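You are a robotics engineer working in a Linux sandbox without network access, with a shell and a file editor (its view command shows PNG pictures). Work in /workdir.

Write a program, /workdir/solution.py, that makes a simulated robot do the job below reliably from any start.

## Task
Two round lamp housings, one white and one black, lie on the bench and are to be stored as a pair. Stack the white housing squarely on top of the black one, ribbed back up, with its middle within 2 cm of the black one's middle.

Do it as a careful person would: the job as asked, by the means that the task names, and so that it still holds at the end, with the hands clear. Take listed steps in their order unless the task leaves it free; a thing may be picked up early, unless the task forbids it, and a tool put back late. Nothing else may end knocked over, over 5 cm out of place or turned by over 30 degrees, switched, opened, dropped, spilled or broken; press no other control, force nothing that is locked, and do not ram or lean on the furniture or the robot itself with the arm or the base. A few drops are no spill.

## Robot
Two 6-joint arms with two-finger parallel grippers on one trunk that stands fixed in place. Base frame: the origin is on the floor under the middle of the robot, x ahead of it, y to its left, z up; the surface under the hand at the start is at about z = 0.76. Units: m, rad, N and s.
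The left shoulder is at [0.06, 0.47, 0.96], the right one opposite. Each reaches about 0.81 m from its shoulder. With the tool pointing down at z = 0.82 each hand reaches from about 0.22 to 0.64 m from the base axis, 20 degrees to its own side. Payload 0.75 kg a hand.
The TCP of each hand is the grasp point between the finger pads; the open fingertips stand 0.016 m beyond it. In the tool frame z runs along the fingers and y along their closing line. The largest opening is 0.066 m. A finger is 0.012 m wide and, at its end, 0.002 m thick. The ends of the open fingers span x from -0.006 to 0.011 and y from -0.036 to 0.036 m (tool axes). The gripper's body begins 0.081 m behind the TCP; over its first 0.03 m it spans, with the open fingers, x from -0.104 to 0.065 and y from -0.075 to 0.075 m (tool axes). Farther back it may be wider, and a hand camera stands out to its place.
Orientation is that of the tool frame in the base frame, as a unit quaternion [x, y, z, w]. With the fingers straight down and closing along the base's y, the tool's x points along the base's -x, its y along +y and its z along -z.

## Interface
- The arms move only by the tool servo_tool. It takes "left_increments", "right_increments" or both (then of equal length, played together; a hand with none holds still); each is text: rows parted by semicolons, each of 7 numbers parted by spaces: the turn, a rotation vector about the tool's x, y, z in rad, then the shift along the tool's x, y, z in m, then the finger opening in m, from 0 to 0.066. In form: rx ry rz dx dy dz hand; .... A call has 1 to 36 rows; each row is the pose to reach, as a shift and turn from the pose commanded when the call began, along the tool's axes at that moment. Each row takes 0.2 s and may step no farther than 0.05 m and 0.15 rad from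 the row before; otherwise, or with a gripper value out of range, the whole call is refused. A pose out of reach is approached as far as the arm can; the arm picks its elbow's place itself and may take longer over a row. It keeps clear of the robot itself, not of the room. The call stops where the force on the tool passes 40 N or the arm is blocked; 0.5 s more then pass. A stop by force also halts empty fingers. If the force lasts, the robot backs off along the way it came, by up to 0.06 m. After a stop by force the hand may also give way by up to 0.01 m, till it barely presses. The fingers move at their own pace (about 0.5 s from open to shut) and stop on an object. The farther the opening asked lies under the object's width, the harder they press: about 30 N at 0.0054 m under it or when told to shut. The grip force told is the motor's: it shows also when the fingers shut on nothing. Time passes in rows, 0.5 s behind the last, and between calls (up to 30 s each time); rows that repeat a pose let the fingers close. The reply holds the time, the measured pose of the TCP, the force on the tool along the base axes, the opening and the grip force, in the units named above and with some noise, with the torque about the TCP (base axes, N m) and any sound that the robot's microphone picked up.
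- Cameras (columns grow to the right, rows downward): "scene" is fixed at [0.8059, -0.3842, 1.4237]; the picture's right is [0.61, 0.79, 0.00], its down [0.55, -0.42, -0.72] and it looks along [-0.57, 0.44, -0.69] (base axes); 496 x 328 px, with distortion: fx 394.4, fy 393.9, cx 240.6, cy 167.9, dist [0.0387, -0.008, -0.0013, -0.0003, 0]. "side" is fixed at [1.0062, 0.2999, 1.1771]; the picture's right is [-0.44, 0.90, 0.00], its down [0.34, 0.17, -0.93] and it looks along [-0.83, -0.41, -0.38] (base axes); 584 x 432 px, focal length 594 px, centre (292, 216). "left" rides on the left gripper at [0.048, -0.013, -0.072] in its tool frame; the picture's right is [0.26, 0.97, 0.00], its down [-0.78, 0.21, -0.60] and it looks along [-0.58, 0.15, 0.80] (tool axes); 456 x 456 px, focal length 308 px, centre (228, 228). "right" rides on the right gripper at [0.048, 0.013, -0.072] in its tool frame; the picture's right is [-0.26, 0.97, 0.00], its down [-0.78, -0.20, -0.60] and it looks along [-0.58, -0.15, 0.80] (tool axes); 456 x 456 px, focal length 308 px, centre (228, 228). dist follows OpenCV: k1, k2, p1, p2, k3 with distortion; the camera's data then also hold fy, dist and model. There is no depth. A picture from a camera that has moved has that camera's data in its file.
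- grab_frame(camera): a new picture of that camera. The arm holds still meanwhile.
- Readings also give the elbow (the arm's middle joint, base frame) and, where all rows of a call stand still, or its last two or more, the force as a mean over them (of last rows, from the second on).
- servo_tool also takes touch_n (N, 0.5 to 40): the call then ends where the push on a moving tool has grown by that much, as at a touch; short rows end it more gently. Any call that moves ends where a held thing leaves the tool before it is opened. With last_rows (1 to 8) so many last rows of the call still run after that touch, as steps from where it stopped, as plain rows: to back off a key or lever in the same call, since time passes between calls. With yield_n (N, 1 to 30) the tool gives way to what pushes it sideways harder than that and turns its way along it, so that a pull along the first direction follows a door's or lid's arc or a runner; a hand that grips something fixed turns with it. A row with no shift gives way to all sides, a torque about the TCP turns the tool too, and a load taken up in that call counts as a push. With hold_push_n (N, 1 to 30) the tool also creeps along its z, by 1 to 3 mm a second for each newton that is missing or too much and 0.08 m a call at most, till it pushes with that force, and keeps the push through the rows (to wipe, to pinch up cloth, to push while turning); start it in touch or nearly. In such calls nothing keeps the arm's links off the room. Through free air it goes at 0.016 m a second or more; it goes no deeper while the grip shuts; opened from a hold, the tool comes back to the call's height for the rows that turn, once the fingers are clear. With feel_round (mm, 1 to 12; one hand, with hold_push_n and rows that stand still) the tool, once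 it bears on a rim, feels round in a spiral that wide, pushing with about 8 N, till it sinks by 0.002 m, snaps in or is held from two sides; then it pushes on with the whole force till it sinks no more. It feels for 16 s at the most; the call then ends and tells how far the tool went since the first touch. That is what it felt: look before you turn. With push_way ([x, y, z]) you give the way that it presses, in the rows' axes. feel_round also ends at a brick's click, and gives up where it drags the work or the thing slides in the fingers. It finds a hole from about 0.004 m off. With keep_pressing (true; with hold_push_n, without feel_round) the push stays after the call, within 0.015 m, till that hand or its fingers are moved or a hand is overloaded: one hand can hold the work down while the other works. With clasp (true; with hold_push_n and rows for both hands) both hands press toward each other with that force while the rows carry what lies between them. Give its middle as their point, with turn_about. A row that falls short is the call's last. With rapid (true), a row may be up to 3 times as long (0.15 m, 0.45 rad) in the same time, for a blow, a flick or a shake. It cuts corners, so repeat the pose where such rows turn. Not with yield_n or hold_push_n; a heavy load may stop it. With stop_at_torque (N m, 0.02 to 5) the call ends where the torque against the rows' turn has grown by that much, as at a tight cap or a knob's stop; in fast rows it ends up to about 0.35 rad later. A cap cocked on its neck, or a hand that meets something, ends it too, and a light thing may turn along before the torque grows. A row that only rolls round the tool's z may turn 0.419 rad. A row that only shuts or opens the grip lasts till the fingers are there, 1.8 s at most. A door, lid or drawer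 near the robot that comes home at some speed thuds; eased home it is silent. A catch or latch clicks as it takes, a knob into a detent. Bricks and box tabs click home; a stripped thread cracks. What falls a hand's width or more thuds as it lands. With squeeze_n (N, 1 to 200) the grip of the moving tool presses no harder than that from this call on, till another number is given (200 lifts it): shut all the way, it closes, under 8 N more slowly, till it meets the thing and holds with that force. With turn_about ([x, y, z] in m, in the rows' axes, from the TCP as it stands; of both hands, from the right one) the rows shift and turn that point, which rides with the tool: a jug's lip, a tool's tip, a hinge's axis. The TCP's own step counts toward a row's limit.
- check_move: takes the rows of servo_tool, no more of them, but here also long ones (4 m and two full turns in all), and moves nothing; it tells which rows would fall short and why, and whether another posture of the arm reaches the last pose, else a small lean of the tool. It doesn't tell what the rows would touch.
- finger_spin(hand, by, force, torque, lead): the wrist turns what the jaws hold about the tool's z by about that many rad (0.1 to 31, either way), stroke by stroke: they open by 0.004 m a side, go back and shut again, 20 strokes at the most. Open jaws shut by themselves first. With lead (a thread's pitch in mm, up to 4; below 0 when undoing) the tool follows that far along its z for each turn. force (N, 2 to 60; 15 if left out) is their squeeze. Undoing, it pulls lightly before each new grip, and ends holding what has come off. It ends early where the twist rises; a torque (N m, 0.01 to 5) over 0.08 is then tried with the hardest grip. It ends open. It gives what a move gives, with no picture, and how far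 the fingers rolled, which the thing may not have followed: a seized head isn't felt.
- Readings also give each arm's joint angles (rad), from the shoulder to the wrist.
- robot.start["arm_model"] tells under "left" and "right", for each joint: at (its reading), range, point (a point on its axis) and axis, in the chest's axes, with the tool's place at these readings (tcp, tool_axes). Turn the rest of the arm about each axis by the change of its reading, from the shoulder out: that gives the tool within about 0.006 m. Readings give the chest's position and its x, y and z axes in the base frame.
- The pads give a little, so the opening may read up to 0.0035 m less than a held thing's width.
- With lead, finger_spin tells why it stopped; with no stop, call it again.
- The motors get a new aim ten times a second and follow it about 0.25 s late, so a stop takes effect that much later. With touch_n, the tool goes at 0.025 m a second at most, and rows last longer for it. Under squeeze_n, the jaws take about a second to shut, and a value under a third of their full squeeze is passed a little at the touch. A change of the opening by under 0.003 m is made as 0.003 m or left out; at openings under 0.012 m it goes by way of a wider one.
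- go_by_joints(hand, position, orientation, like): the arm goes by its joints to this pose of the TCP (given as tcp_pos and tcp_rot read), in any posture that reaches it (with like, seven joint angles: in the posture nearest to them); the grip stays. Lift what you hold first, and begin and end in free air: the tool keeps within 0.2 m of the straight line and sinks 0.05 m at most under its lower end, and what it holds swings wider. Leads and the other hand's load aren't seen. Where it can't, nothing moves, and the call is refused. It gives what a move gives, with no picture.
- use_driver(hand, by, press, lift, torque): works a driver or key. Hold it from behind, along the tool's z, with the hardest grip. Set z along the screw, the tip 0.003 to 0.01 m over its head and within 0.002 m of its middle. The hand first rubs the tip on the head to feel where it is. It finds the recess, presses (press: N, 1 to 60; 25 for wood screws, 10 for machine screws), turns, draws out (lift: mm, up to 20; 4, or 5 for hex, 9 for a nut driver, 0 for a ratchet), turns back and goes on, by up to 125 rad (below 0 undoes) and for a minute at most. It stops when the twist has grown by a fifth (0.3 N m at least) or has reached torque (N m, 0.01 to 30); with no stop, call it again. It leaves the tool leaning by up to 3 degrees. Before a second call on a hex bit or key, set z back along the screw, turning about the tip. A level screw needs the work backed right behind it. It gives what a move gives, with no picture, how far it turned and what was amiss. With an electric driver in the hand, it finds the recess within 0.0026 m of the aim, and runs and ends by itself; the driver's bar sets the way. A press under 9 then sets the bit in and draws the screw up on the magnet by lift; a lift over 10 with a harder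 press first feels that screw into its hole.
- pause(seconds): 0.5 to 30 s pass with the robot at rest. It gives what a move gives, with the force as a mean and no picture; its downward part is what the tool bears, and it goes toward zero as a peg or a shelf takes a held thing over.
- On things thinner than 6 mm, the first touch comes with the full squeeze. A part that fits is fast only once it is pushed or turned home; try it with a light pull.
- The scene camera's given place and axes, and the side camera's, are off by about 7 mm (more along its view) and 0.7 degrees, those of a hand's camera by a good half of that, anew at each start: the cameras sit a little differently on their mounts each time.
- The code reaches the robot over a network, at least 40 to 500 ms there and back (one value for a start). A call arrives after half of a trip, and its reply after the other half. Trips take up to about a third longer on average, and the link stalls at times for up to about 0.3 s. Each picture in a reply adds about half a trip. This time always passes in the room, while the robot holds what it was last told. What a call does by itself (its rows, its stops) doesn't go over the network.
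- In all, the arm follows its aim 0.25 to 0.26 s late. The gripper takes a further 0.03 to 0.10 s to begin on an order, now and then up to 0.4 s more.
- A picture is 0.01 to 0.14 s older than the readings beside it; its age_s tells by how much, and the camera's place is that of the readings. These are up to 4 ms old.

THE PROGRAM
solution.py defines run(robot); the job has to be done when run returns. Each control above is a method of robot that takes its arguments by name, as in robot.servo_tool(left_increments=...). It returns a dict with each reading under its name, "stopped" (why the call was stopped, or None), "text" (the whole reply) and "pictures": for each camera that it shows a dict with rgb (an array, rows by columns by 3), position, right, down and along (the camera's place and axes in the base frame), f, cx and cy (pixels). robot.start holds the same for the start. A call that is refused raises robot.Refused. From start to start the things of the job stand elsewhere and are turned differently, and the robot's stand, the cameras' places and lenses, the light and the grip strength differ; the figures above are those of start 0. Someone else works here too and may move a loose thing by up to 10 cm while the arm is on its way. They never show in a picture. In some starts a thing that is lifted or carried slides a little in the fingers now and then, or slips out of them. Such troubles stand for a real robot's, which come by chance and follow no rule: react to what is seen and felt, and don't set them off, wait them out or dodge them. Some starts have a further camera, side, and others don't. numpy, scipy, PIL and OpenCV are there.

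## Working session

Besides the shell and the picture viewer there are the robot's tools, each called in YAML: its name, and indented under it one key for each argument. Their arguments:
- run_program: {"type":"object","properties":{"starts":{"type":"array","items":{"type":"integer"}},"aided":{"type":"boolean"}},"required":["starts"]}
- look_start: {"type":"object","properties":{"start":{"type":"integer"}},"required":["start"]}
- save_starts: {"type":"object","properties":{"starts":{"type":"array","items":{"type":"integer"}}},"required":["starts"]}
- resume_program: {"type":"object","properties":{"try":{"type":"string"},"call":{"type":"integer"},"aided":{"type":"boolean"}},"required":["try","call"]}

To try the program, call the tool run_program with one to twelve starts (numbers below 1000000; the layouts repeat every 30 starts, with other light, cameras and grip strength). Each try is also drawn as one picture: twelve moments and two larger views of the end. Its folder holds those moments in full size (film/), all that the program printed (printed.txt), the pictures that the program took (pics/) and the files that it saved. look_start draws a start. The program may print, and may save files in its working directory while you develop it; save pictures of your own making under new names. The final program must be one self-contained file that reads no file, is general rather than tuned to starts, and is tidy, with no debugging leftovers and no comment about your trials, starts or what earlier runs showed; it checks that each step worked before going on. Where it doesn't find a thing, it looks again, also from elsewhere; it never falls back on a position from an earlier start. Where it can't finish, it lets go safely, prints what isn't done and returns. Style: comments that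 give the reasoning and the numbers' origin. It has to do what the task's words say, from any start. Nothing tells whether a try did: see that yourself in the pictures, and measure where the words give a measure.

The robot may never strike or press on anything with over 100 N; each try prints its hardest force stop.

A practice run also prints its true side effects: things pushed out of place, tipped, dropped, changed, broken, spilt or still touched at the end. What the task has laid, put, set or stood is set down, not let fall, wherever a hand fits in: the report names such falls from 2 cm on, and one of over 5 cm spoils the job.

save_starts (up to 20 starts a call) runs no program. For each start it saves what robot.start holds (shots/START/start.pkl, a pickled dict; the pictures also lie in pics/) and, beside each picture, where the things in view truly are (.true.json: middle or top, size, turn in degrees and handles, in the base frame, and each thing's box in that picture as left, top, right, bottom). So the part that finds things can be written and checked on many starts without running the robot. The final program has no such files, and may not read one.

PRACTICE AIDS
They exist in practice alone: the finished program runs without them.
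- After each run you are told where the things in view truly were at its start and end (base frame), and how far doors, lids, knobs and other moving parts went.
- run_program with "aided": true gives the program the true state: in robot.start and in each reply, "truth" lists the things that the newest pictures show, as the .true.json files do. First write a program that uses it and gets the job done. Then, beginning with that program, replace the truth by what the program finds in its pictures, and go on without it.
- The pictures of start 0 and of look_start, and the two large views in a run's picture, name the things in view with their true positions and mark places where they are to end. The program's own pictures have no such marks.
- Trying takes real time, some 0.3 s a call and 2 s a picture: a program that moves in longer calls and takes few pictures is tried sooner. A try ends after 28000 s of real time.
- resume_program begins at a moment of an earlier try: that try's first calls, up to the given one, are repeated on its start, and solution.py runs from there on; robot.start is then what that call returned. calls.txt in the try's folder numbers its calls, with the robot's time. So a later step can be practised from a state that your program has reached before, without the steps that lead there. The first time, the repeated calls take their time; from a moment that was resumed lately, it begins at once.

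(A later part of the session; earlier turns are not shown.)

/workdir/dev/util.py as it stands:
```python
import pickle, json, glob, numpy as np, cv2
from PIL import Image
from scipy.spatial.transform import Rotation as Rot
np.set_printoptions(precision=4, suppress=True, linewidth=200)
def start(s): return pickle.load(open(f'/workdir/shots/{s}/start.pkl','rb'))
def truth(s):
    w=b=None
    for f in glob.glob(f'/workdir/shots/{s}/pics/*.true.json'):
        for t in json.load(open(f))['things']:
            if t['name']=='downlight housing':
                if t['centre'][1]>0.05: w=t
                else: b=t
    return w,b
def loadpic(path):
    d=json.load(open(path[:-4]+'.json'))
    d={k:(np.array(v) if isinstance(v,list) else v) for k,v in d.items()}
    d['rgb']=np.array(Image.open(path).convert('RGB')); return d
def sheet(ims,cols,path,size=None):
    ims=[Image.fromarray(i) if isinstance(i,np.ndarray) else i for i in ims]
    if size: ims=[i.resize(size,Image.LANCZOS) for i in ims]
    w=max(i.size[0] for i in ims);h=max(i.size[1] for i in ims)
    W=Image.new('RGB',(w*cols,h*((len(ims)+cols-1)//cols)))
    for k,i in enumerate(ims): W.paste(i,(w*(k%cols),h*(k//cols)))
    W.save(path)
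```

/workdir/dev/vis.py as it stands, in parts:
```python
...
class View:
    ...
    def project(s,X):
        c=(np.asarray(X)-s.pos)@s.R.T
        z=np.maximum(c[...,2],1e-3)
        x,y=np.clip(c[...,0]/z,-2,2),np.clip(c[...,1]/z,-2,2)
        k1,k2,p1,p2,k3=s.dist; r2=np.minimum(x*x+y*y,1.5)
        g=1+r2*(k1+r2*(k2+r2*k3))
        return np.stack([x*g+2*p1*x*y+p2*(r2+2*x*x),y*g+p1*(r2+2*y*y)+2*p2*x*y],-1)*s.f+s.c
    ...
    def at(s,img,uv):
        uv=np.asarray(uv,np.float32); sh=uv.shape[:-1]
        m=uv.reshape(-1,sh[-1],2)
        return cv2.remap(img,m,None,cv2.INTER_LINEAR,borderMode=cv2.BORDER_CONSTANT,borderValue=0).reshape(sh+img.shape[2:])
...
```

run_program:
  starts: [0]
  aided: true

```text
start 0: the program ran to its end; ended at 34 s after 33 calls; force stops 0; side effects: housing clip a is still touched; picture: runs/004_start0/film.png
truly, at the start (base frame, m): downlight housing middle [0.468, 0.122, 0.781], turned 140.0 degrees; downlight housing middle [0.38, -0.169, 0.78], turned 100.0 degrees; spring clip middle [0.408, 0.173, 0.785], turned to -0.0 degrees (shut 0.0, open 145.0); spring clip middle [0.367, -0.091, 0.783], turned to -0.0 degrees (shut 0.0, open 145.0); spring clip middle [0.393, -0.247, 0.783], turned to -0.0 degrees (shut 0.0, open 145.0); spring clip middle [0.529, 0.071, 0.783], turned to -0.0 degrees (shut 0.0, open 145.0)
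truly, at the end (base frame, m): downlight housing middle [0.466, 0.125, 0.809], turned 139.0 degrees; downlight housing middle [0.38, -0.169, 0.78], turned 100.0 degrees; spring clip middle [0.407, 0.177, 0.825], turned to -0.0 degrees (shut 0.0, open 145.0); spring clip middle [0.525, 0.073, 0.799], turned to -0.0 degrees (shut 0.0, open 145.0); spring clip middle [0.367, -0.091, 0.783], turned to -0.0 degrees (shut 0.0, open 145.0); spring clip middle [0.393, -0.247, 0.783], turned to -0.0 degrees (shut 0.0, open 145.0)
truly, parts that move: spring clip turns from 0 (shut) to 145 (open) degrees: -0 at the start, -0 to -0 on the way, -0 at the end; spring clip turns from 0 (shut) to 145 (open) degrees: -0 at the start, -0 to -0 on the way, -0 at the end; spring clip turns from 0 (shut) to 145 (open) degrees: -0 at the start, -0 to -0 on the way, -0 at the end; spring clip turns from 0 (shut) to 145 (open) degrees: -0 at the start, -0 to -0 on the way, -0 at the end; spring clip turns from 0 (shut) to 145 (open) degrees: -0 at the start, -0 to -0 on the way, -0 at the end; spring clip turns from 0 (shut) to 145 (open) degrees: -0 at the start, -0 to -0 on the way, -0 at the end; spring clip turns from 0 (shut) to 145 (open) degrees: 1.7 at the start, 1.7 to 1.7 on the way, 1.7 at the end; spring clip turns from 0 (shut) to 145 (open) degrees: -0 at the start, -0 to -0 on the way, -0 at the end
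0 tilt 0 [0.76, 0.8]
   clip [0.409, 0.175, 0.785] 1.7
   clip [0.527, 0.07, 0.784] -0.0
   clip [0.367, -0.091, 0.783] -0.0
   clip [0.393, -0.247, 0.783] -0.0
lift t=23.9 left p=[0.4044 0.1794 0.7967] z=[ 0.182 -0.165 -0.969] y=[ 0.615  0.788 -0.019] F=[  0.9  -0.2 -11.1] T=[-0.17 -0.12  0.03] w=0.0126 g=30.3 stop=None
lift t=23.9 right p=[ 0.3231 -0.1435  1.0125] z=[-0.006 -0.01  -1.   ] y=[-0.    1.   -0.01] F=[-0.9 -0.4 -0.6] T=[ 0.04 -0.03 -0.02] w=0.0659 g=0.0 stop=None
   truth [0.465, 0.125, 0.786] yaw 139.0 tilt 4 [0.76, 0.812]
   truth [0.38, -0.169, 0.78] yaw 100.0 tilt 0 [0.76, 0.8]
   clip [0.406, 0.178, 0.794] -0.0
   clip [0.525, 0.073, 0.783] -0.0
   clip [0.367, -0.091, 0.783] -0.0
   clip [0.393, -0.247, 0.783] -0.0
lift t=26.1 left p=[0.4034 0.1801 0.8111] z=[ 0.181 -0.165 -0.97 ] y=[ 0.615  0.788 -0.019] F=[  0.3  -1.2 -11.9] T=[-0.24 -0.12  0.07] w=0.0126 g=30.6 stop=None
lift t=26.1 right p=[ 0.3231 -0.1435  1.0124] z=[-0.006 -0.01  -1.   ] y=[-0.    1.   -0.01] F=[-0.4 -1.2  0. ] T=[ 0.03 -0.06  0.01] w=0.0659 g=0.1 stop=None
   truth [0.464, 0.126, 0.793] yaw 139.0 tilt 9 [0.76, 0.826]
   truth [0.38, -0.169, 0.78] yaw 100.0 tilt 0 [0.76, 0.8]
   clip [0.406, 0.178, 0.808] -0.0
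   clip [0.524, 0.074, 0.784] -0.0
   clip [0.367, -0.091, 0.783] -0.0
   clip [0.393, -0.247, 0.783] -0.0
lift t=28.3 left p=[0.4034 0.1804 0.8259] z=[ 0.181 -0.165 -0.97 ] y=[ 0.615  0.788 -0.019] F=[ -0.4   0.7 -11.2] T=[-0.17 -0.12  0.06] w=0.0126 g=29.6 stop=None
lift t=28.3 right p=[ 0.3231 -0.1435  1.0124] z=[-0.008 -0.01  -1.   ] y=[-0.    1.   -0.01] F=[-0.8 -1.1 -0.2] T=[ 0.05 -0.05 -0.03] w=0.0659 g=0.1 stop=None
   truth [0.464, 0.127, 0.806] yaw 139.0 tilt 10 [0.772, 0.841]
   truth [0.38, -0.169, 0.78] yaw 100.0 tilt 0 [0.76, 0.8]
   clip [0.406, 0.178, 0.822] -0.0
   clip [0.523, 0.075, 0.796] -0.0
   clip [0.367, -0.091, 0.783] -0.0
   clip [0.393, -0.247, 0.783] -0.0
pause t=34.2 left p=[0.4048 0.1793 0.8281] z=[ 0.186 -0.169 -0.968] y=[ 0.616  0.788 -0.019] F=[ 2.5 -1.  -9.5] T=[-0.12 -0.05  0.06] w=0.0126 g=30.7 stop=None
pause t=34.2 right p=[ 0.323  -0.1435  1.0123] z=[-0.008 -0.01  -1.   ] y=[-0.    1.   -0.01] F=[-0.6 -0.6 -0.3] T=[ 0.01  0.   -0.02] w=0.0659 g=0.1 stop=None
   truth [0.466, 0.125, 0.809] yaw 139.0 tilt 10 [0.775, 0.843]
   truth [0.38, -0.169, 0.78] yaw 100.0 tilt 0 [0.76, 0.8]
   clip [0.407, 0.177, 0.825] -0.0
   clip [0.525, 0.074, 0.799] -0.0
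   clip [0.367, -0.091, 0.783] -0.0
   clip [0.393, -0.247, 0.783] -0.0
```

```bash
cd /workdir && grep -v ' right p' runs/004_start0/printed.txt | grep -v 'clip \[0.3\|0.38, -0.169' | cut -c1-220; ls runs/004_start0/pics/*.png; cd dev; python3 -c "
from util import *
f=sorted(glob.glob('../runs/004_start0/pics/*.png'))[4:]
sheet([loadpic(n)['rgb'] for n in f[4:]],4,'tmp.png',(500,420))"
```

```text
0.0449
0.02
0.0
0.0658
 see left [0.4751 0.1233 0.7614] [-1.5  0.2] sc 0.79 seen 0.66 True yaw 142.0 0.39
 see left [0.475  0.1232 0.7614] [-1.7  0.4] sc 0.78 seen 0.62 True yaw 143.0 0.42
pre t=12.7 left p=[0.4033 0.1809 0.8175] z=[ 0.194 -0.179 -0.965] y=[ 0.599  0.8   -0.028] F=[-8.8  8.2  3. ] T=[0.14 0.39 0.03] w=0.0658 g=0.0 stop=None
pre t=13.9 left p=[0.4056 0.178  0.8199] z=[ 0.201 -0.186 -0.962] y=[ 0.602  0.798 -0.028] F=[-9.5  8.3  3.5] T=[-0.05 -0.1   0.01] w=0.0658 g=0.1 stop=None
 see left [0.4752 0.1238 0.7609] [-1.6 -0.2] sc 0.72 seen 0.47 True yaw 142.0 0.25
goal [0.4089 0.1763 0.7862]
in t=15.9 left p=[0.4088 0.175  0.7874] z=[ 0.207 -0.184 -0.961] y=[ 0.614  0.789 -0.019] F=[-9.3  6.4  4.8] T=[ 0.26  0.23 -0.06] w=0.0448 g=0.1 stop=None
in t=17.1 left p=[0.4096 0.1745 0.7869] z=[ 0.212 -0.188 -0.959] y=[ 0.617  0.787 -0.018] F=[-4.2  2.9  5.4] T=[0.23 0.29 0.02] w=0.0448 g=0.1 stop=None
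   truth [0.468, 0.122, 0.781] yaw 140.0 tilt 1 [0.76, 0.803]
   clip [0.408, 0.173, 0.785] -0.0
   clip [0.529, 0.071, 0.783] -0.0
shut t=19.4 left p=[0.4108 0.1739 0.7869] z=[ 0.213 -0.19  -0.958] y=[ 0.616  0.788 -0.019] F=[-0.4 -1.4  5. ] T=[0.29 0.24 0.02] w=0.0126 g=30.1 stop=None
   truth [0.472, 0.12, 0.781] yaw 138.0 tilt 1 [0.76, 0.802]
   clip [0.412, 0.172, 0.785] -0.0
   clip [0.531, 0.067, 0.783] -0.0
lift t=21.7 left p=[0.4068 0.1776 0.7873] z=[ 0.193 -0.176 -0.965] y=[ 0.617  0.787 -0.02 ] F=[ 3.7 -2.5 -8.3] T=[-0.28 -0.21  0.03] w=0.0126 g=30.0 stop=None
   truth [0.468, 0.123, 0.781] yaw 138.0 tilt 0 [0.761, 0.801]
   clip [0.409, 0.175, 0.785] 1.7
   clip [0.527, 0.07, 0.784] -0.0
lift t=23.9 left p=[0.4044 0.1794 0.7967] z=[ 0.182 -0.165 -0.969] y=[ 0.615  0.788 -0.019] F=[  0.9  -0.2 -11.1] T=[-0.17 -0.12  0.03] w=0.0126 g=30.3 stop=None
   truth [0.465, 0.125, 0.786] yaw 139.0 tilt 4 [0.76, 0.812]
   clip [0.406, 0.178, 0.794] -0.0
   clip [0.525, 0.073, 0.783] -0.0
lift t=26.1 left p=[0.4034 0.1801 0.8111] z=[ 0.181 -0.165 -0.97 ] y=[ 0.615  0.788 -0.019] F=[  0.3  -1.2 -11.9] T=[-0.24 -0.12  0.07] w=0.0126 g=30.6 stop=None
   truth [0.464, 0.126, 0.793] yaw 139.0 tilt 9 [0.76, 0.826]
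   clip [0.406, 0.178, 0.808] -0.0
   clip [0.524, 0.074, 0.784] -0.0
lift t=28.3 left p=[0.4034 0.1804 0.8259] z=[ 0.181 -0.165 -0.97 ] y=[ 0.615  0.788 -0.019] F=[ -0.4   0.7 -11.2] T=[-0.17 -0.12  0.06] w=0.0126 g=29.6 stop=None
   truth [0.464, 0.127, 0.806] yaw 139.0 tilt 10 [0.772, 0.841]
   clip [0.406, 0.178, 0.822] -0.0
   clip [0.523, 0.075, 0.796] -0.0
pause t=34.2 left p=[0.4048 0.1793 0.8281] z=[ 0.186 -0.169 -0.968] y=[ 0.616  0.788 -0.019] F=[ 2.5 -1.  -9.5] T=[-0.12 -0.05  0.06] w=0.0126 g=30.7 stop=None
   truth [0.466, 0.125, 0.809] yaw 139.0 tilt 10 [0.775, 0.843]
   clip [0.407, 0.177, 0.825] -0.0
   clip [0.525, 0.074, 0.799] -0.0
runs/004_start0/pics/000_left.png
runs/004_start0/pics/000_right.png
runs/004_start0/pics/000_scene.png
runs/004_start0/pics/000_side.png
runs/004_start0/pics/002_left.png
runs/004_start0/pics/004_left.png
runs/004_start0/pics/006_left.png
runs/004_start0/pics/009_left.png
runs/004_start0/pics/011_left.png
runs/004_start0/pics/014_left.png
runs/004_start0/pics/017_left.png
runs/004_start0/pics/021_left.png
runs/004_start0/pics/022_side.png
runs/004_start0/pics/024_left.png
runs/004_start0/pics/025_side.png
runs/004_start0/pics/027_side.png
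runs/004_start0/pics/030_side.png
runs/004_start0/pics/032_side.png
runs/004_start0/pics/034_side.png
runs/004_start0/pics/035_left.png
runs/004_start0/pics/038_side.png
```

View /workdir/dev/tmp.png

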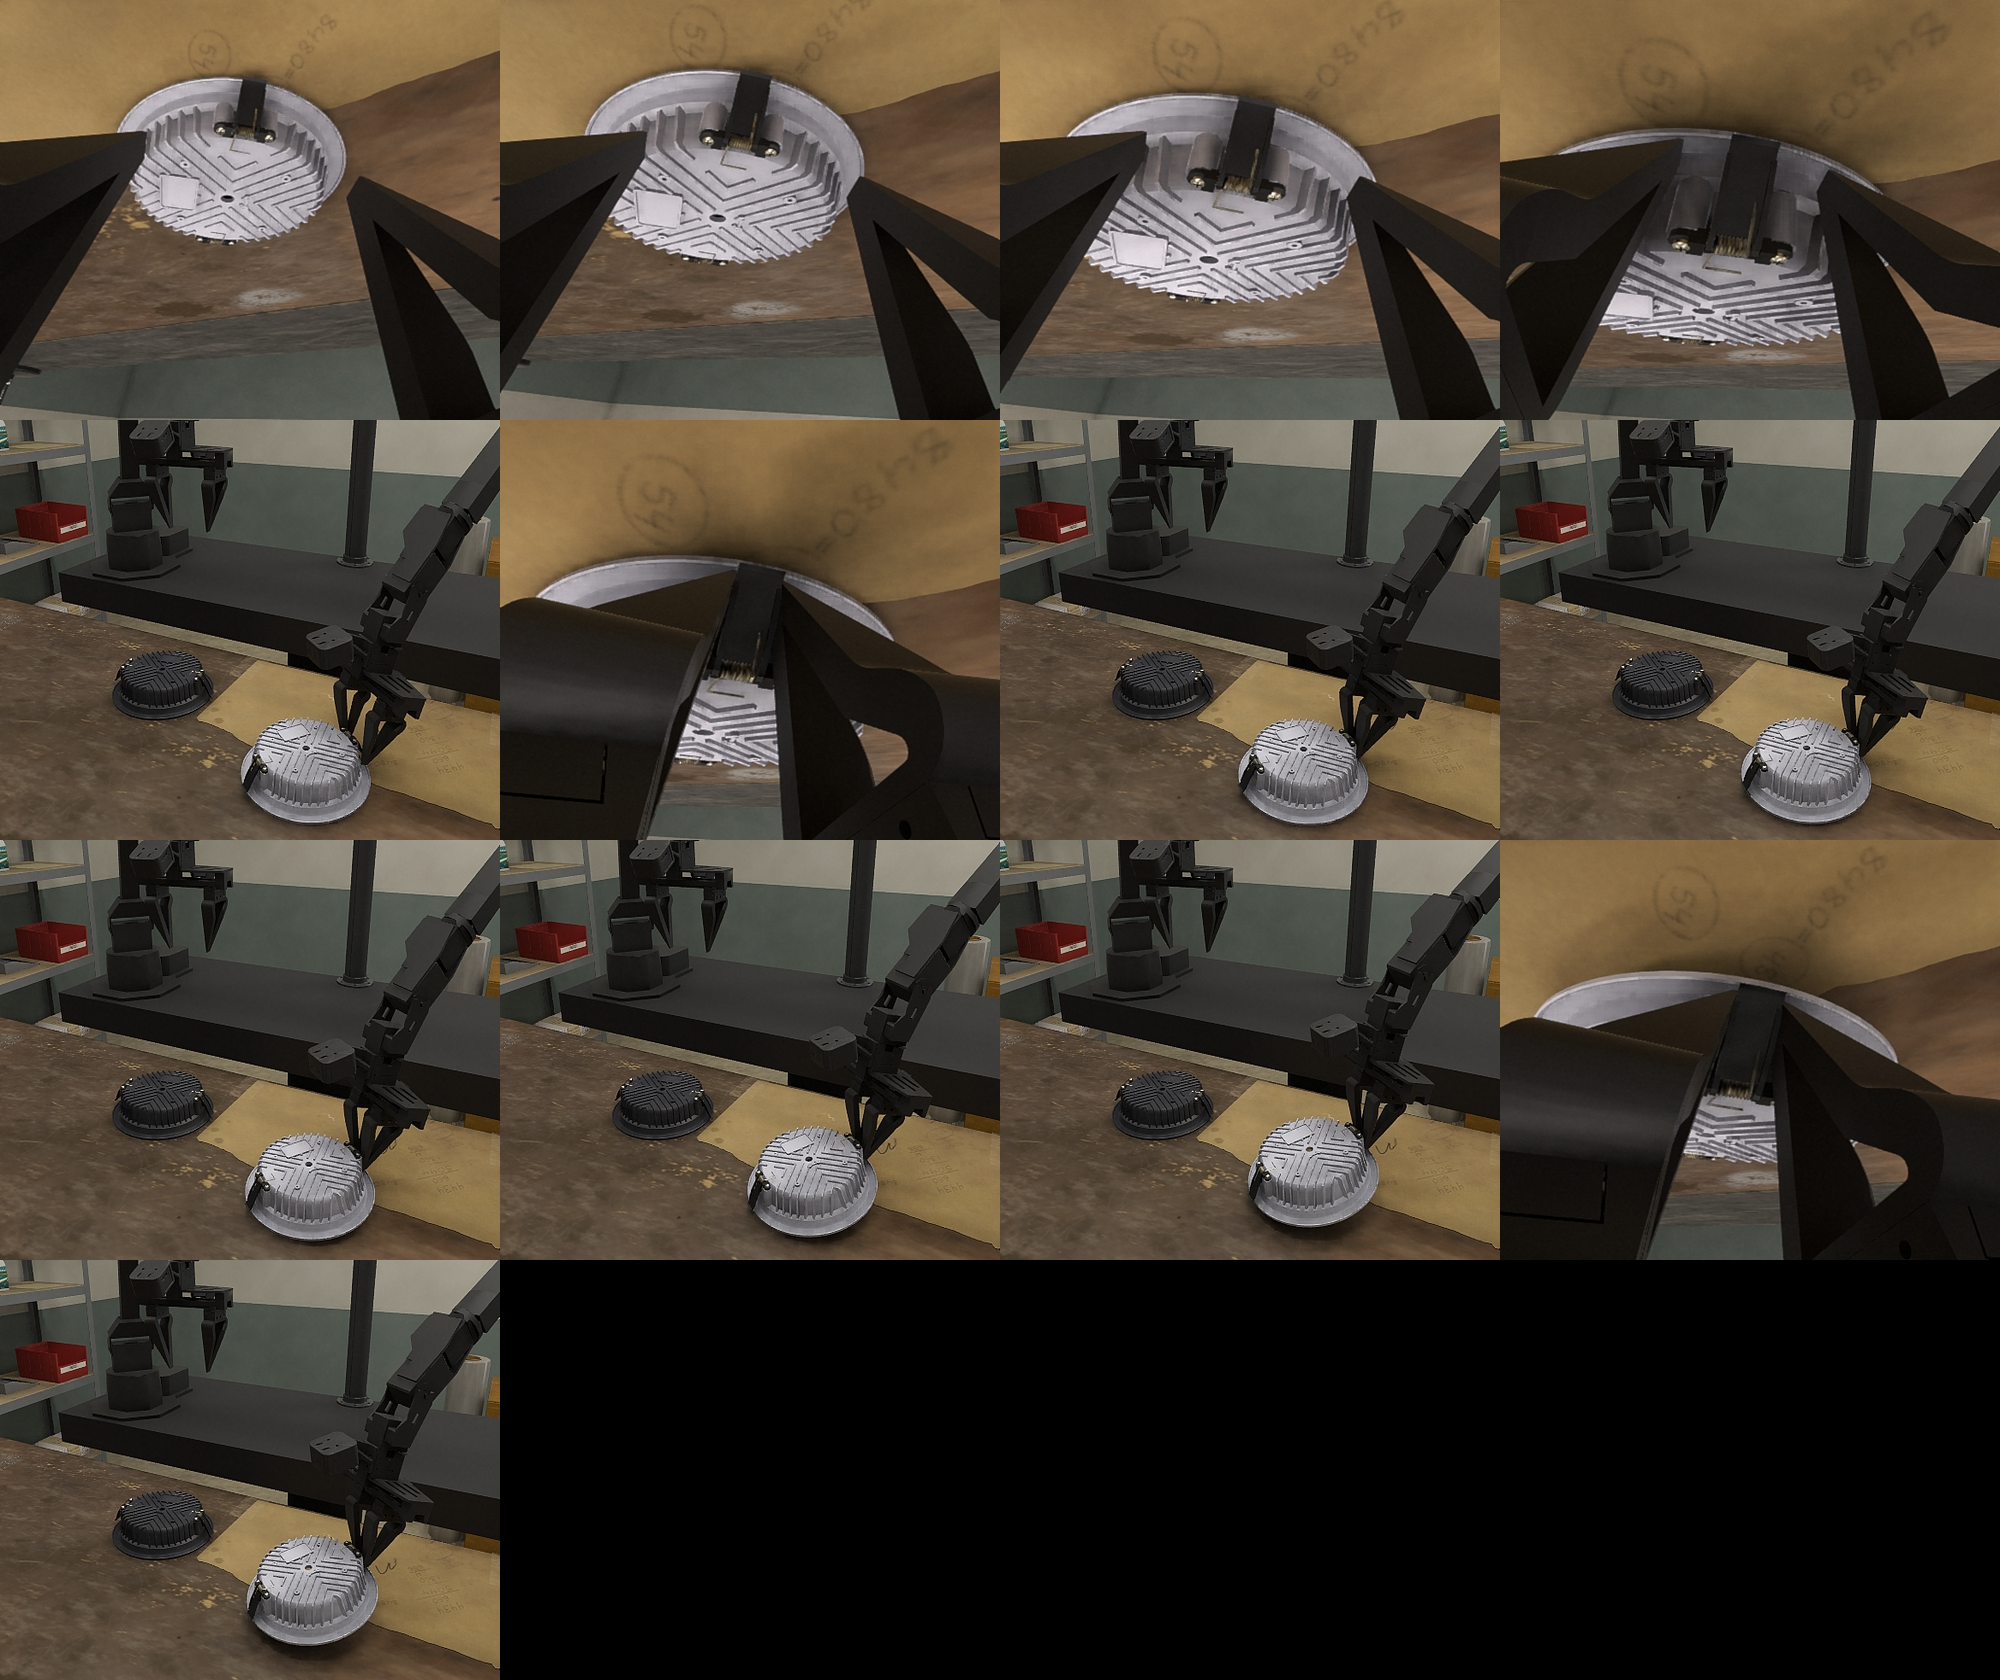

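```bash
cd /workdir/dev && cat > t6.py <<'E'
from util import *
from vis import *
d=start(0)
ims=[]
p0=np.array(d['left_tcp_pos']);R0=Rot.from_quat(d['left_tcp_rot']).as_matrix()
for n,w in [('000',0.0659),('002',0.0449),('004',0.02),('006',0.0)]:
    p=loadpic(f'../runs/004_start0/pics/{n}_left.png') if n!='000' else d['pictures']['left']
    v=View(p)
    im=cv2.resize((255*(p['rgb']/255.)**0.6).astype(np.uint8),None,fx=2,fy=2,interpolation=cv2.INTER_CUBIC)
    for s in (-1,1):
        for x,z in [(-0.006,0.016),(0.006,0.016),(0,0)]:
            u=v.project(p0+R0@np.array([x,s*w/2,z])); cv2.circle(im,tuple(int(a) for a in (u+.5)*2),3,(255,0,0),-1)
    ims.append(im)
    print(R0.T@(v.pos-p0), v.R@R0)
sheet(ims,2,'tmp.png')
for s in range(4):
    d=start(s)
    for h in ('left','right'):
        p0=np.array(d[h+'_tcp_pos']);R0=Rot.from_quat(d[h+'_tcp_rot']).as_matrix(); v=View(d['pictures'][h]); print(s,h,R0.T@(v.pos-p0),(v.R@R0).ravel(),v.f,v.c,v.rgb.shape)
E
python3 t6.py
```

```text
[ 0.0477 -0.0126 -0.0727] [[ 0.2575  0.9663 -0.0003]
 [-0.7753  0.2064 -0.597 ]
 [-0.5768  0.1539  0.8023]]
[ 0.0478 -0.0126 -0.0728] [[ 0.2574  0.9663  0.0008]
 [-0.7764  0.2073 -0.5952]
 [-0.5753  0.1526  0.8036]]
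[ 0.0477 -0.0125 -0.073 ] [[ 0.2572  0.9664 -0.0004]
 [-0.776   0.2063 -0.596 ]
 [-0.5759  0.1536  0.803 ]]
[ 0.0476 -0.0124 -0.0731] [[ 0.2569  0.9664 -0.0015]
 [-0.7756  0.2053 -0.5969]
 [-0.5765  0.1545  0.8024]]
0 left [ 0.0477 -0.0126 -0.0727] [ 0.2575  0.9663 -0.0003 -0.7753  0.2064 -0.597  -0.5768  0.1539  0.8023] [308. 308.] [227.5 227.5] (456, 456, 3)
0 right [ 0.0496  0.0122 -0.0722] [-0.2547  0.967  -0.0004 -0.7752 -0.2044 -0.5977 -0.5781 -0.152   0.8017] [308. 308.] [227.5 227.5] (456, 456, 3)
1 left [ 0.0476 -0.0132 -0.0723] [ 0.2545  0.9671 -0.0005 -0.7766  0.2041 -0.596  -0.5763  0.152   0.803 ] [308. 308.] [227.5 227.5] (456, 456, 3)
1 right [ 0.0493  0.0128 -0.0719] [-0.2562  0.9666  0.0001 -0.775  -0.2053 -0.5977 -0.5777 -0.1532  0.8017] [308. 308.] [227.5 227.5] (456, 456, 3)
2 left [ 0.0489 -0.0127 -0.0724] [ 0.2566  0.9665 -0.0014 -0.7758  0.2051 -0.5967 -0.5764  0.1542  0.8025] [308. 308.] [227.5 227.5] (456, 456, 3)
2 right [ 0.0469  0.0128 -0.0719] [-0.2563  0.9666 -0.0022 -0.7752 -0.2069 -0.5969 -0.5774 -0.1513  0.8023] [308. 308.] [227.5 227.5] (456, 456, 3)
3 left [ 0.0476 -0.0132 -0.0727] [ 0.2558  0.9667  0.0005 -0.7752  0.2055 -0.5974 -0.5776  0.1525  0.8019] [308. 308.] [227.5 227.5] (456, 456, 3)
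3 right [ 0.0497  0.0132 -0.072 ] [-0.2569  0.9664  0.0005 -0.7754 -0.2058 -0.597  -0.5769 -0.1538  0.8022] [308. 308.] [227.5 227.5] (456, 456, 3)
```

View /workdir/dev/tmp.png

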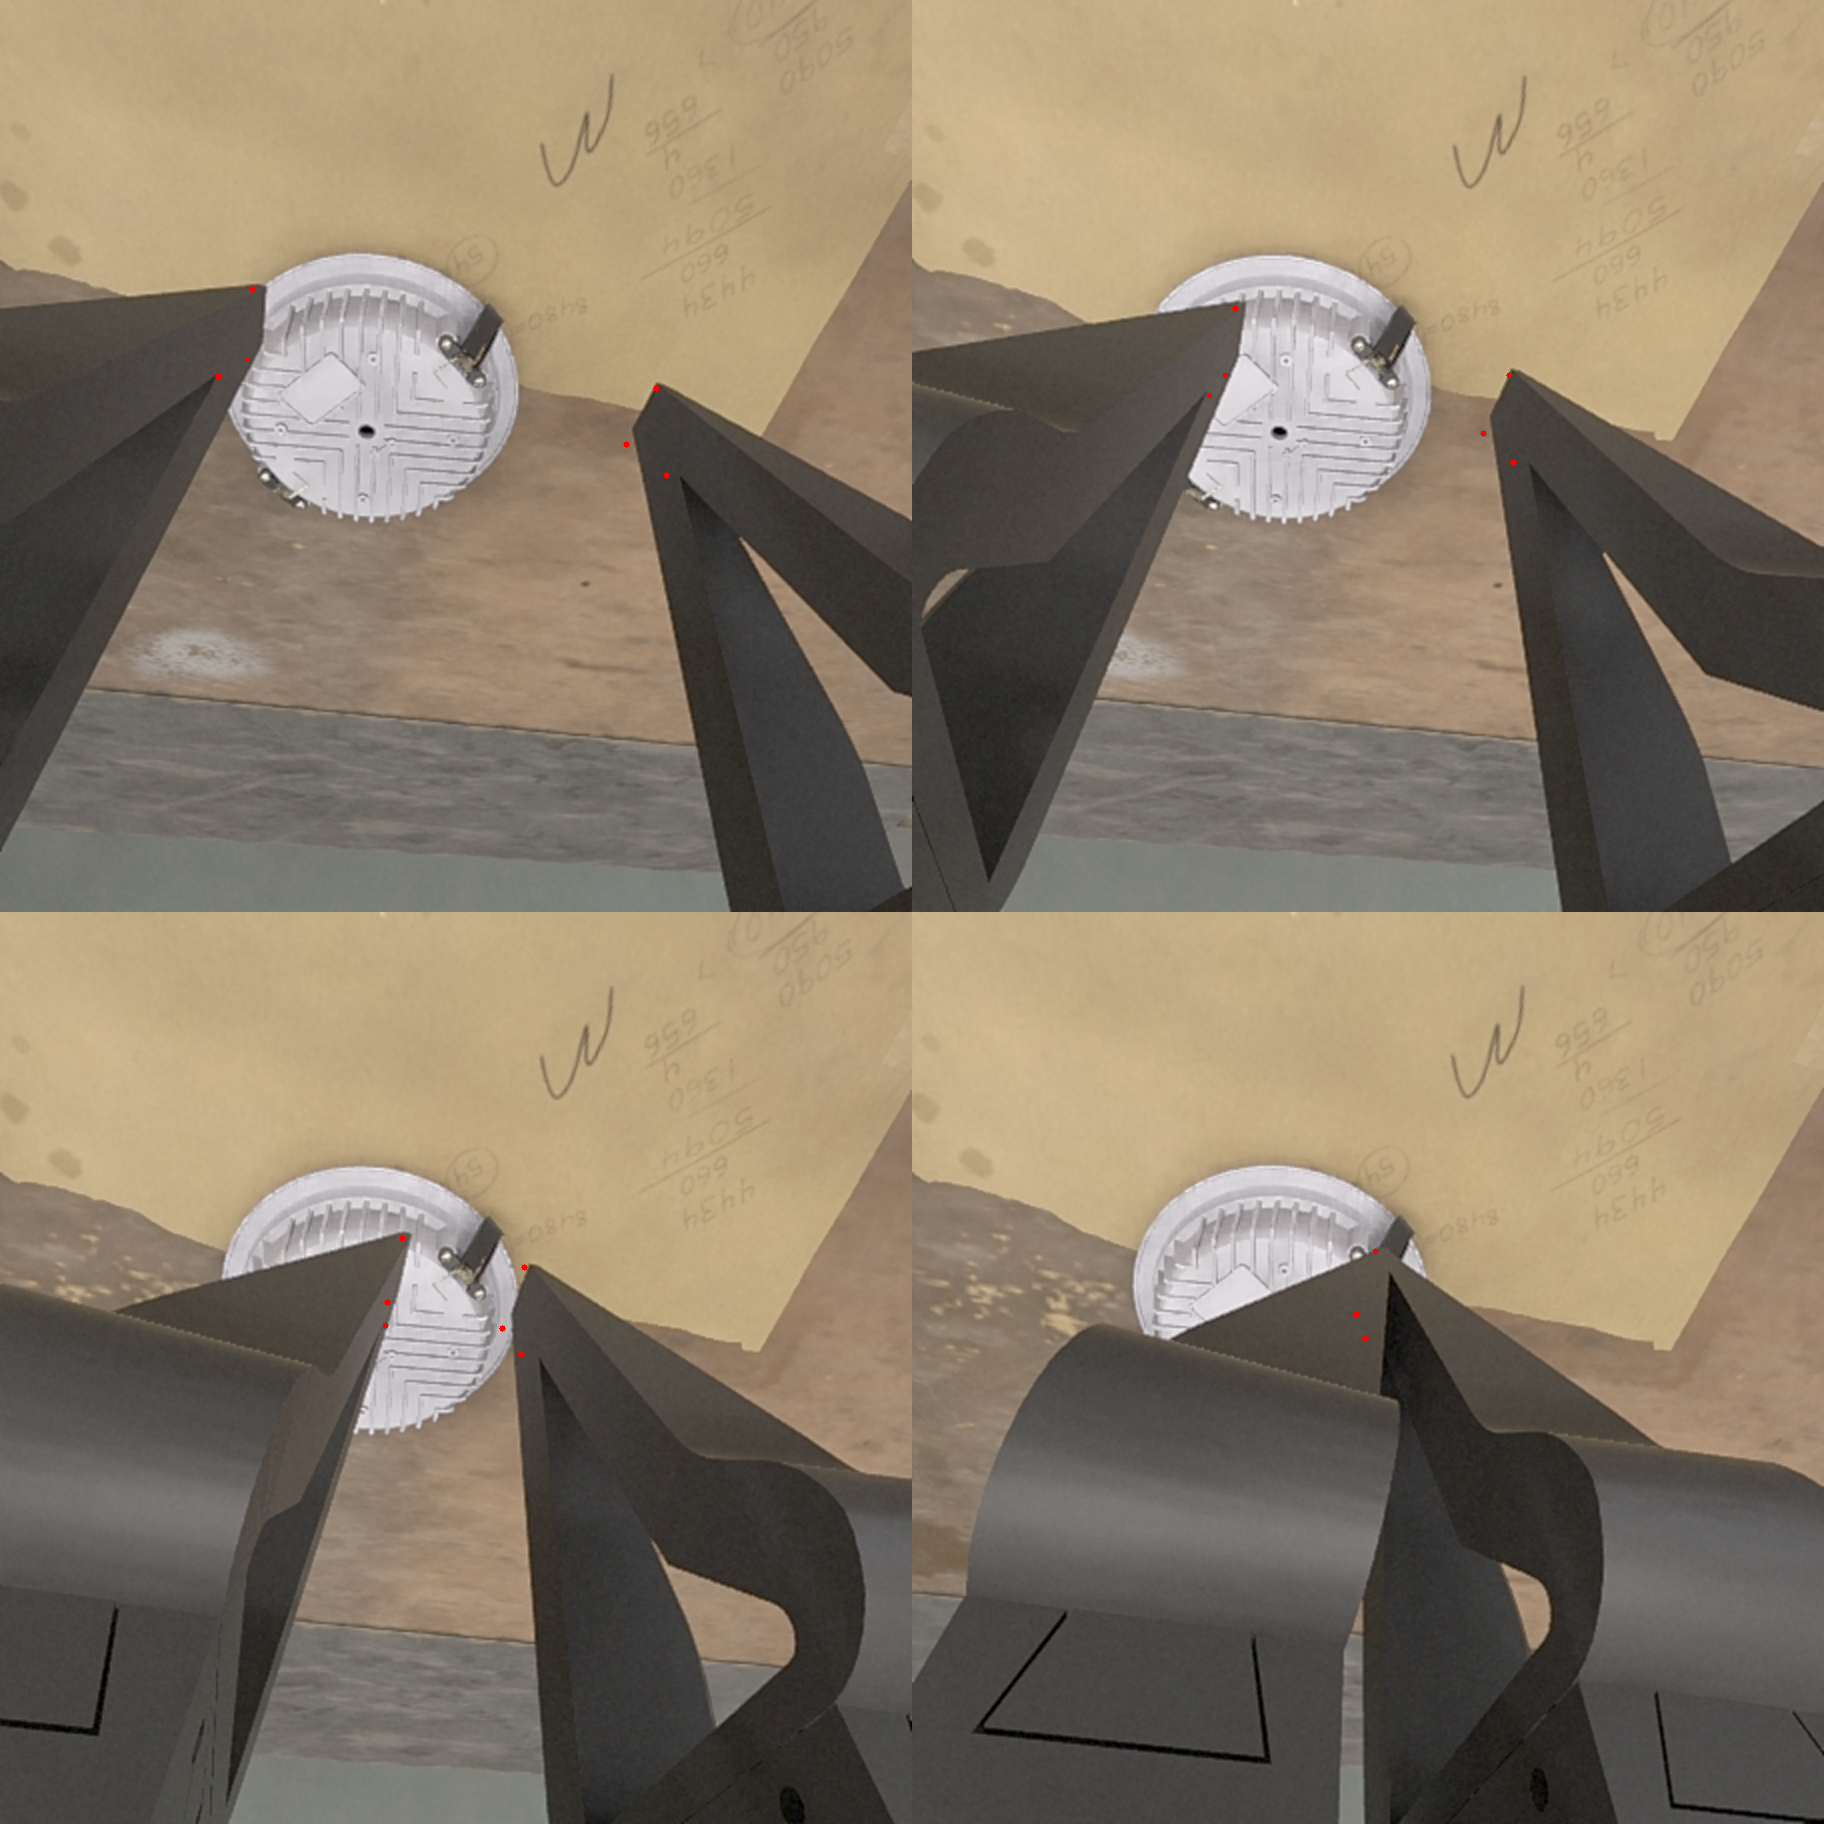

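```bash
cd /workdir/dev && cat > t7.py <<'E'
from util import *
from vis import *
# finger outline, tool frame, y measured outward from the inner face
M=np.array([[0.0125,0.016,-0.025],[0.005,0.001,0.016],[0.005,0.0,0.016],[-0.005,0,0.016],[-0.013,0,-0.04]])
SEG=[(0,1,14),(2,3,5),(3,4,20)]
def pts(M,w):
    A=[];B=[];side=[]
    for s in (-1,1):
        m=(M+[0,w/2,0])*[1,s,1]
        for a,b,n in SEG:
            for t in np.linspace(0.12,0.88,n) if n<10 else np.linspace(0.03,0.97,n):
                A.append(m[a]+(m[b]-m[a])*t);B.append(m[b]-m[a]);side.append(s)
    return np.array(A),np.array(B),np.array(side)
data=[]
for s in range(30):
    d=start(s)
    for h in ('left','right'):
        v=View(d['pictures'][h]); p0=np.array(d[h+'_tcp_pos']);R0=Rot.from_quat(d[h+'_tcp_rot']).as_matrix()
        v.pos=R0.T@(v.pos-p0); v.R=v.R@R0; data.append((v,d[h+'_width']))
def normals(v,A,B,side,t):
    u=v.project(A-t); d=v.project(A-t+B*0.01)-u; n=np.c_[d[:,1],-d[:,0]]*-side[:,None]; return u,n/np.linalg.norm(n,axis=1)[:,None]
def coarse(v,A,B,side):
    G=np.stack(np.meshgrid(np.arange(-12,12.1,1),np.arange(-12,12.1,1),np.arange(-12,12.1,3)),-1).reshape(-1,3)*1e-3@v.R
    u,n=normals(v,A,B,side,0); U=v.project(A[None]-G[:,None]); red=v.im[...,0]
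    a,b=v.at(red,U-4*n),v.at(red,U+4*n)
    sc=(np.clip((b-a-15)/30,0,1)*(a>0)*(a<85)).mean(1)
    return G[np.argmax(sc)],sc.max()
def edge(v,A,B,side,t,reach):
    u,n=normals(v,A,B,side,t); st=np.arange(-reach-1,reach+1.01,0.5)
    w=v.at(v.im[...,0],u[:,None]+st[None,:,None]*n[:,None]); g=w[:,4:]-w[:,:-4]
    k=np.argmax(g,1); i=np.arange(len(k)); ok=(g[i,k]>15)&(w.min(1)>0)&(w[i,k]<90)
    return u+st[2:-2][k][:,None]*n,n,ok
T=[]
for v,w in data:
    A,B,side=pts(M,w); t,sc=coarse(v,A,B,side); T.append(t)
T=np.c_[T,np.zeros((60,3))]
def cam(v,t,X): return v.project((X-v.pos-t[:3])@Rot.from_rotvec(t[3:]).as_matrix()+v.pos)
def unpack(x):
    m=M.copy(); m[0,:2]=x[0:2]; m[1,0]=m[2,0]=x[2]; m[1,1]=x[3]; m[3,0]=x[4]; m[4,0]=x[5]; m[1:4,2]=x[6]; m[2:4,1]=m[4,1]=x[7]; return m
x=np.array([0.0125,0.016,0.005,0.001,-0.005,-0.013,0.016,0])
for reach in (14,10,6,4,4):
    m=unpack(x); E=[edge(v,*pts(m,w),t[:3],reach) for (v,w),t in zip(data,T)]
    def res(y):
        m=unpack(y[:8]); out=[]; P=pts(m,0.0659)[0]
        for (v,w),t,(q,n,ok) in zip(data,y[8:].reshape(-1,3),E):
            out+= [np.sum((v.project(P-t)-q)*n,1)[ok], t/0.004*0.7]
        return np.concatenate(out+[y[8:].reshape(-1,3).mean(0)/0.00002*0+0,[(y[7])/0.00005]])
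    r=least_squares(res,np.r_[x,T[:,:3].ravel()],loss='soft_l1',f_scale=1.0,x_scale=1e-3,max_nfev=15)
    x=r.x[:8]; T[:,:3]=r.x[8:].reshape(-1,3)
    print(reach,x*1000,np.median(np.abs(r.fun)),'mean',T[:,:3].mean(0)*1000,'sd',T[:,:3].std(0)*1000,np.mean([e[2].mean() for e in E]))
print(unpack(x)); print((T[:,:3]*1000).round(1)[:12])
ims=[]
for (v,w),t in list(zip(data,T))[:12]:
    im=(255*(v.rgb/255.)**0.6).astype(np.uint8).copy()
    for u in v.project(pts(unpack(x),w)[0]-t[:3]): cv2.circle(im,tuple(int(round(a)) for a in u),1,(255,0,0),-1)
    ims.append(im)
sheet(ims,4,'tmp.png')
E
time python3 t7.py
```

```text
14 [ 17.9716  16.7111   9.8952  -0.973   -0.8043 -10.9015  15.5966   0.0084] 0.7264236965474344 mean [ 0.2519  0.0078 -0.2502] sd [3.6452 2.842  3.9858] 0.9202991452991454
10 [ 18.46    16.8592  10.029   -2.0032  -0.9729 -11.4308  17.083    0.0026] 0.7713871216818069 mean [0.1187 0.0001 1.2927] sd [3.5998 2.8578 3.8802] 0.9061965811965813
6 [ 18.2561  15.983   10.0713  -1.9948  -0.9212 -11.19    15.6357  -0.0016] 0.7633597033239354 mean [ 0.119  -0.0096 -0.0815] sd [3.5879 2.8634 3.868 ] 0.8886752136752138
4 [ 17.9718  15.8922  10.0641  -1.991   -0.9133 -11.0961  14.7305  -0.0047] 0.686499919102938 mean [ 0.1182 -0.004  -1.0035] sd [3.5979 2.8601 3.8889] 0.8895299145299146
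4 [ 18.0622  16.0823  10.0141  -1.7859  -0.9037 -11.2063  15.1738  -0.0032] 0.6533546685279433 mean [ 0.1182  0.0047 -0.5535] sd [3.5964 2.859  3.9016] 0.8901709401709402
[[ 0.0181  0.0161 -0.025 ]
 [ 0.01   -0.0018  0.0152]
 [ 0.01   -0.      0.0152]
 [-0.0009 -0.      0.0152]
 [-0.0112 -0.     -0.04  ]]
[[ 3.1 -0.6 -3.3]
 [ 3.7 -1.9 -0.3]
 [-2.9  0.4 -1.1]
 [ 0.3 -3.  -0.3]
 [ 0.7 -0.7 -5.1]
 [ 4.2 -1.8  0.5]
 [-4.1  1.   5.9]
 [ 0.4 -1.8 -0.8]
 [ 4.  -0.2 -3.6]
 [-2.1 -1.7 -2.4]
 [ 0.4  6.2  6. ]
 [ 8.7 -5.2 -6.2]]
real	0m31.385s
user	0m37.389s
sys	0m1.235s
```

View /workdir/dev/tmp.png

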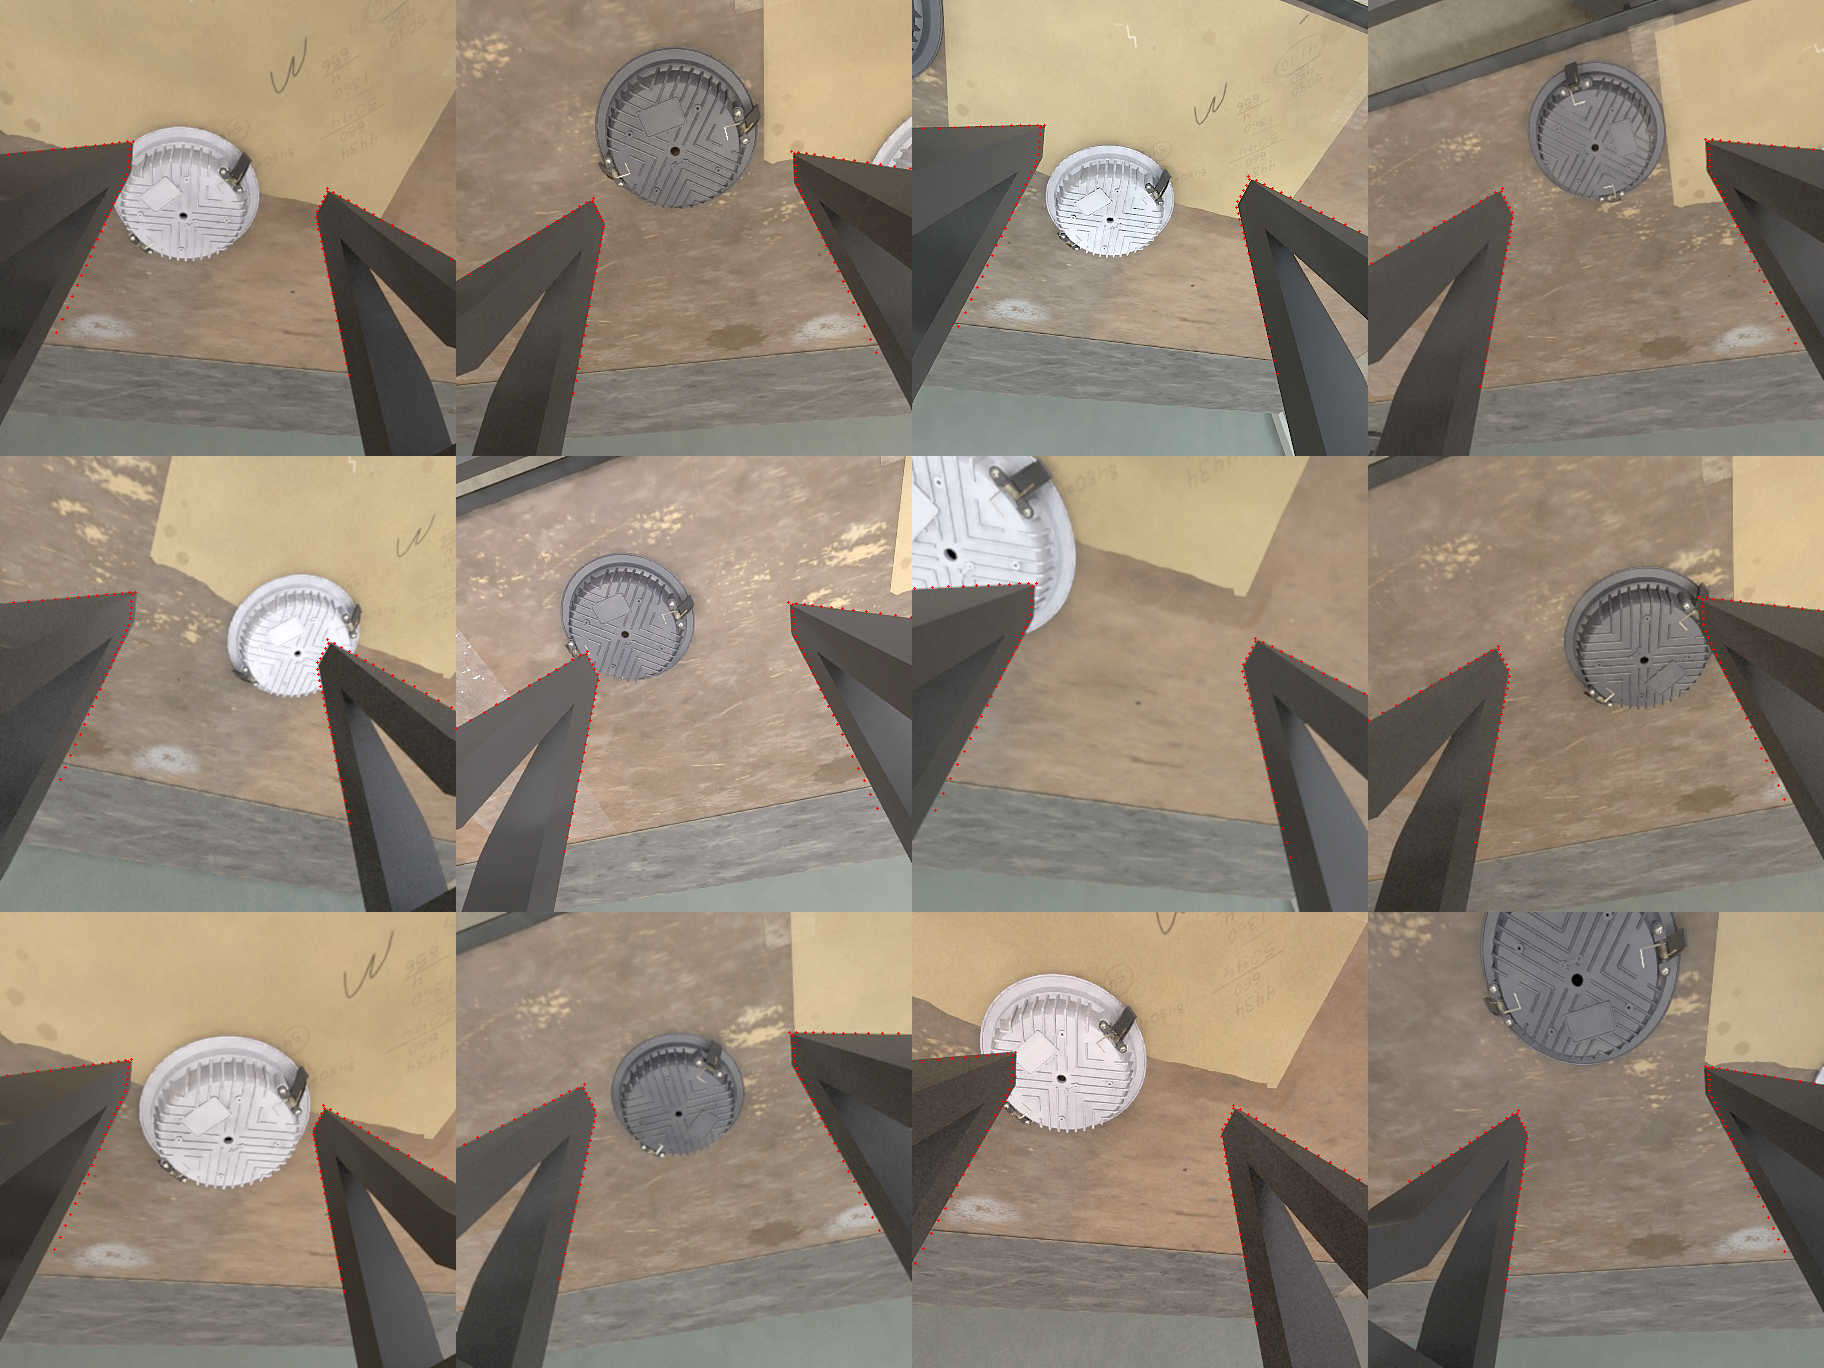

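```bash
cd /workdir/dev && python3 - <<'E'
s=open('t7.py').read()
s=s.replace("M=np.array([[0.0125,0.016,-0.025],[0.005,0.001,0.016],[0.005,0.0,0.016],[-0.005,0,0.016],[-0.013,0,-0.04]])","M=np.array([[0.018,0.016,-0.025],[0.0105,0.001,0.016],[0.0105,0.0,0.016],[-0.001,0,0.016],[-0.011,0.002,-0.04]])")
s=s.replace("m[1:4,2]=x[6]; m[2:4,1]=m[4,1]=x[7]","m[4,1]=x[6]; m[2:4,1]=x[7]")
s=s.replace("x=np.array([0.0125,0.016,0.005,0.001,-0.005,-0.013,0.016,0])","x=np.array([0.018,0.016,0.0105,0.001,-0.001,-0.011,0.002,0])")
s=s.replace("[(y[7])/0.00005]","[(y[7])/0.0003]")
open('t7.py','w').write(s)
E
python3 t7.py
```

```text
14 [ 16.9949  19.5224   8.6804   2.0914  -0.8626 -19.4264   4.7015  -0.287 ] 0.3100145310353679 mean [0.1263 0.0054 0.0263] sd [3.8193 2.7793 4.2055] 0.9175213675213676
10 [ 16.8731  20.483    8.7303   2.1073  -1.0105 -20.7648   5.2064  -0.1964] 0.32139803252716614 mean [ 0.1299 -0.0071 -0.1585] sd [3.8124 2.7578 4.0805] 0.8948717948717948
6 [ 16.9066  20.4409   8.7155   2.1812  -1.0017 -20.7915   5.2313  -0.1833] 0.3468455803746302 mean [ 0.1332 -0.0134 -0.1686] sd [3.805  2.7437 4.0107] 0.895940170940171
4 [ 16.899   20.4801   8.7116   2.1784  -1.0064 -20.803    5.2363  -0.1764] 0.33769418709110127 mean [ 0.1324 -0.0156 -0.1641] sd [3.8033 2.7424 3.9984] 0.8944444444444446
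4 [ 16.8954  20.4945   8.7154   2.1825  -1.007  -20.7985   5.2329  -0.1781] 0.33884840756937523 mean [ 0.1325 -0.016  -0.161 ] sd [3.8044 2.7411 4.0013] 0.8952991452991454
[[ 0.0169  0.0205 -0.025 ]
 [ 0.0087  0.0022  0.016 ]
 [ 0.0087 -0.0002  0.016 ]
 [-0.001  -0.0002  0.016 ]
 [-0.0208  0.0052 -0.04  ]]
[[ 3.  -1.3 -2.8]
 [ 4.  -1.3  0.2]
 [-3.1 -0.4 -0.8]
 [ 0.3 -2.5  0.3]
 [ 0.9 -1.5 -5. ]
 [ 4.4 -1.1  0.9]
 [-4.4  0.3  6.5]
 [ 0.6 -1.1 -0.9]
 [ 4.2 -0.9 -3.3]
 [-2.3 -1.1 -2. ]
 [ 0.5  5.7  6.5]
 [ 9.3 -4.7 -6.4]]
```

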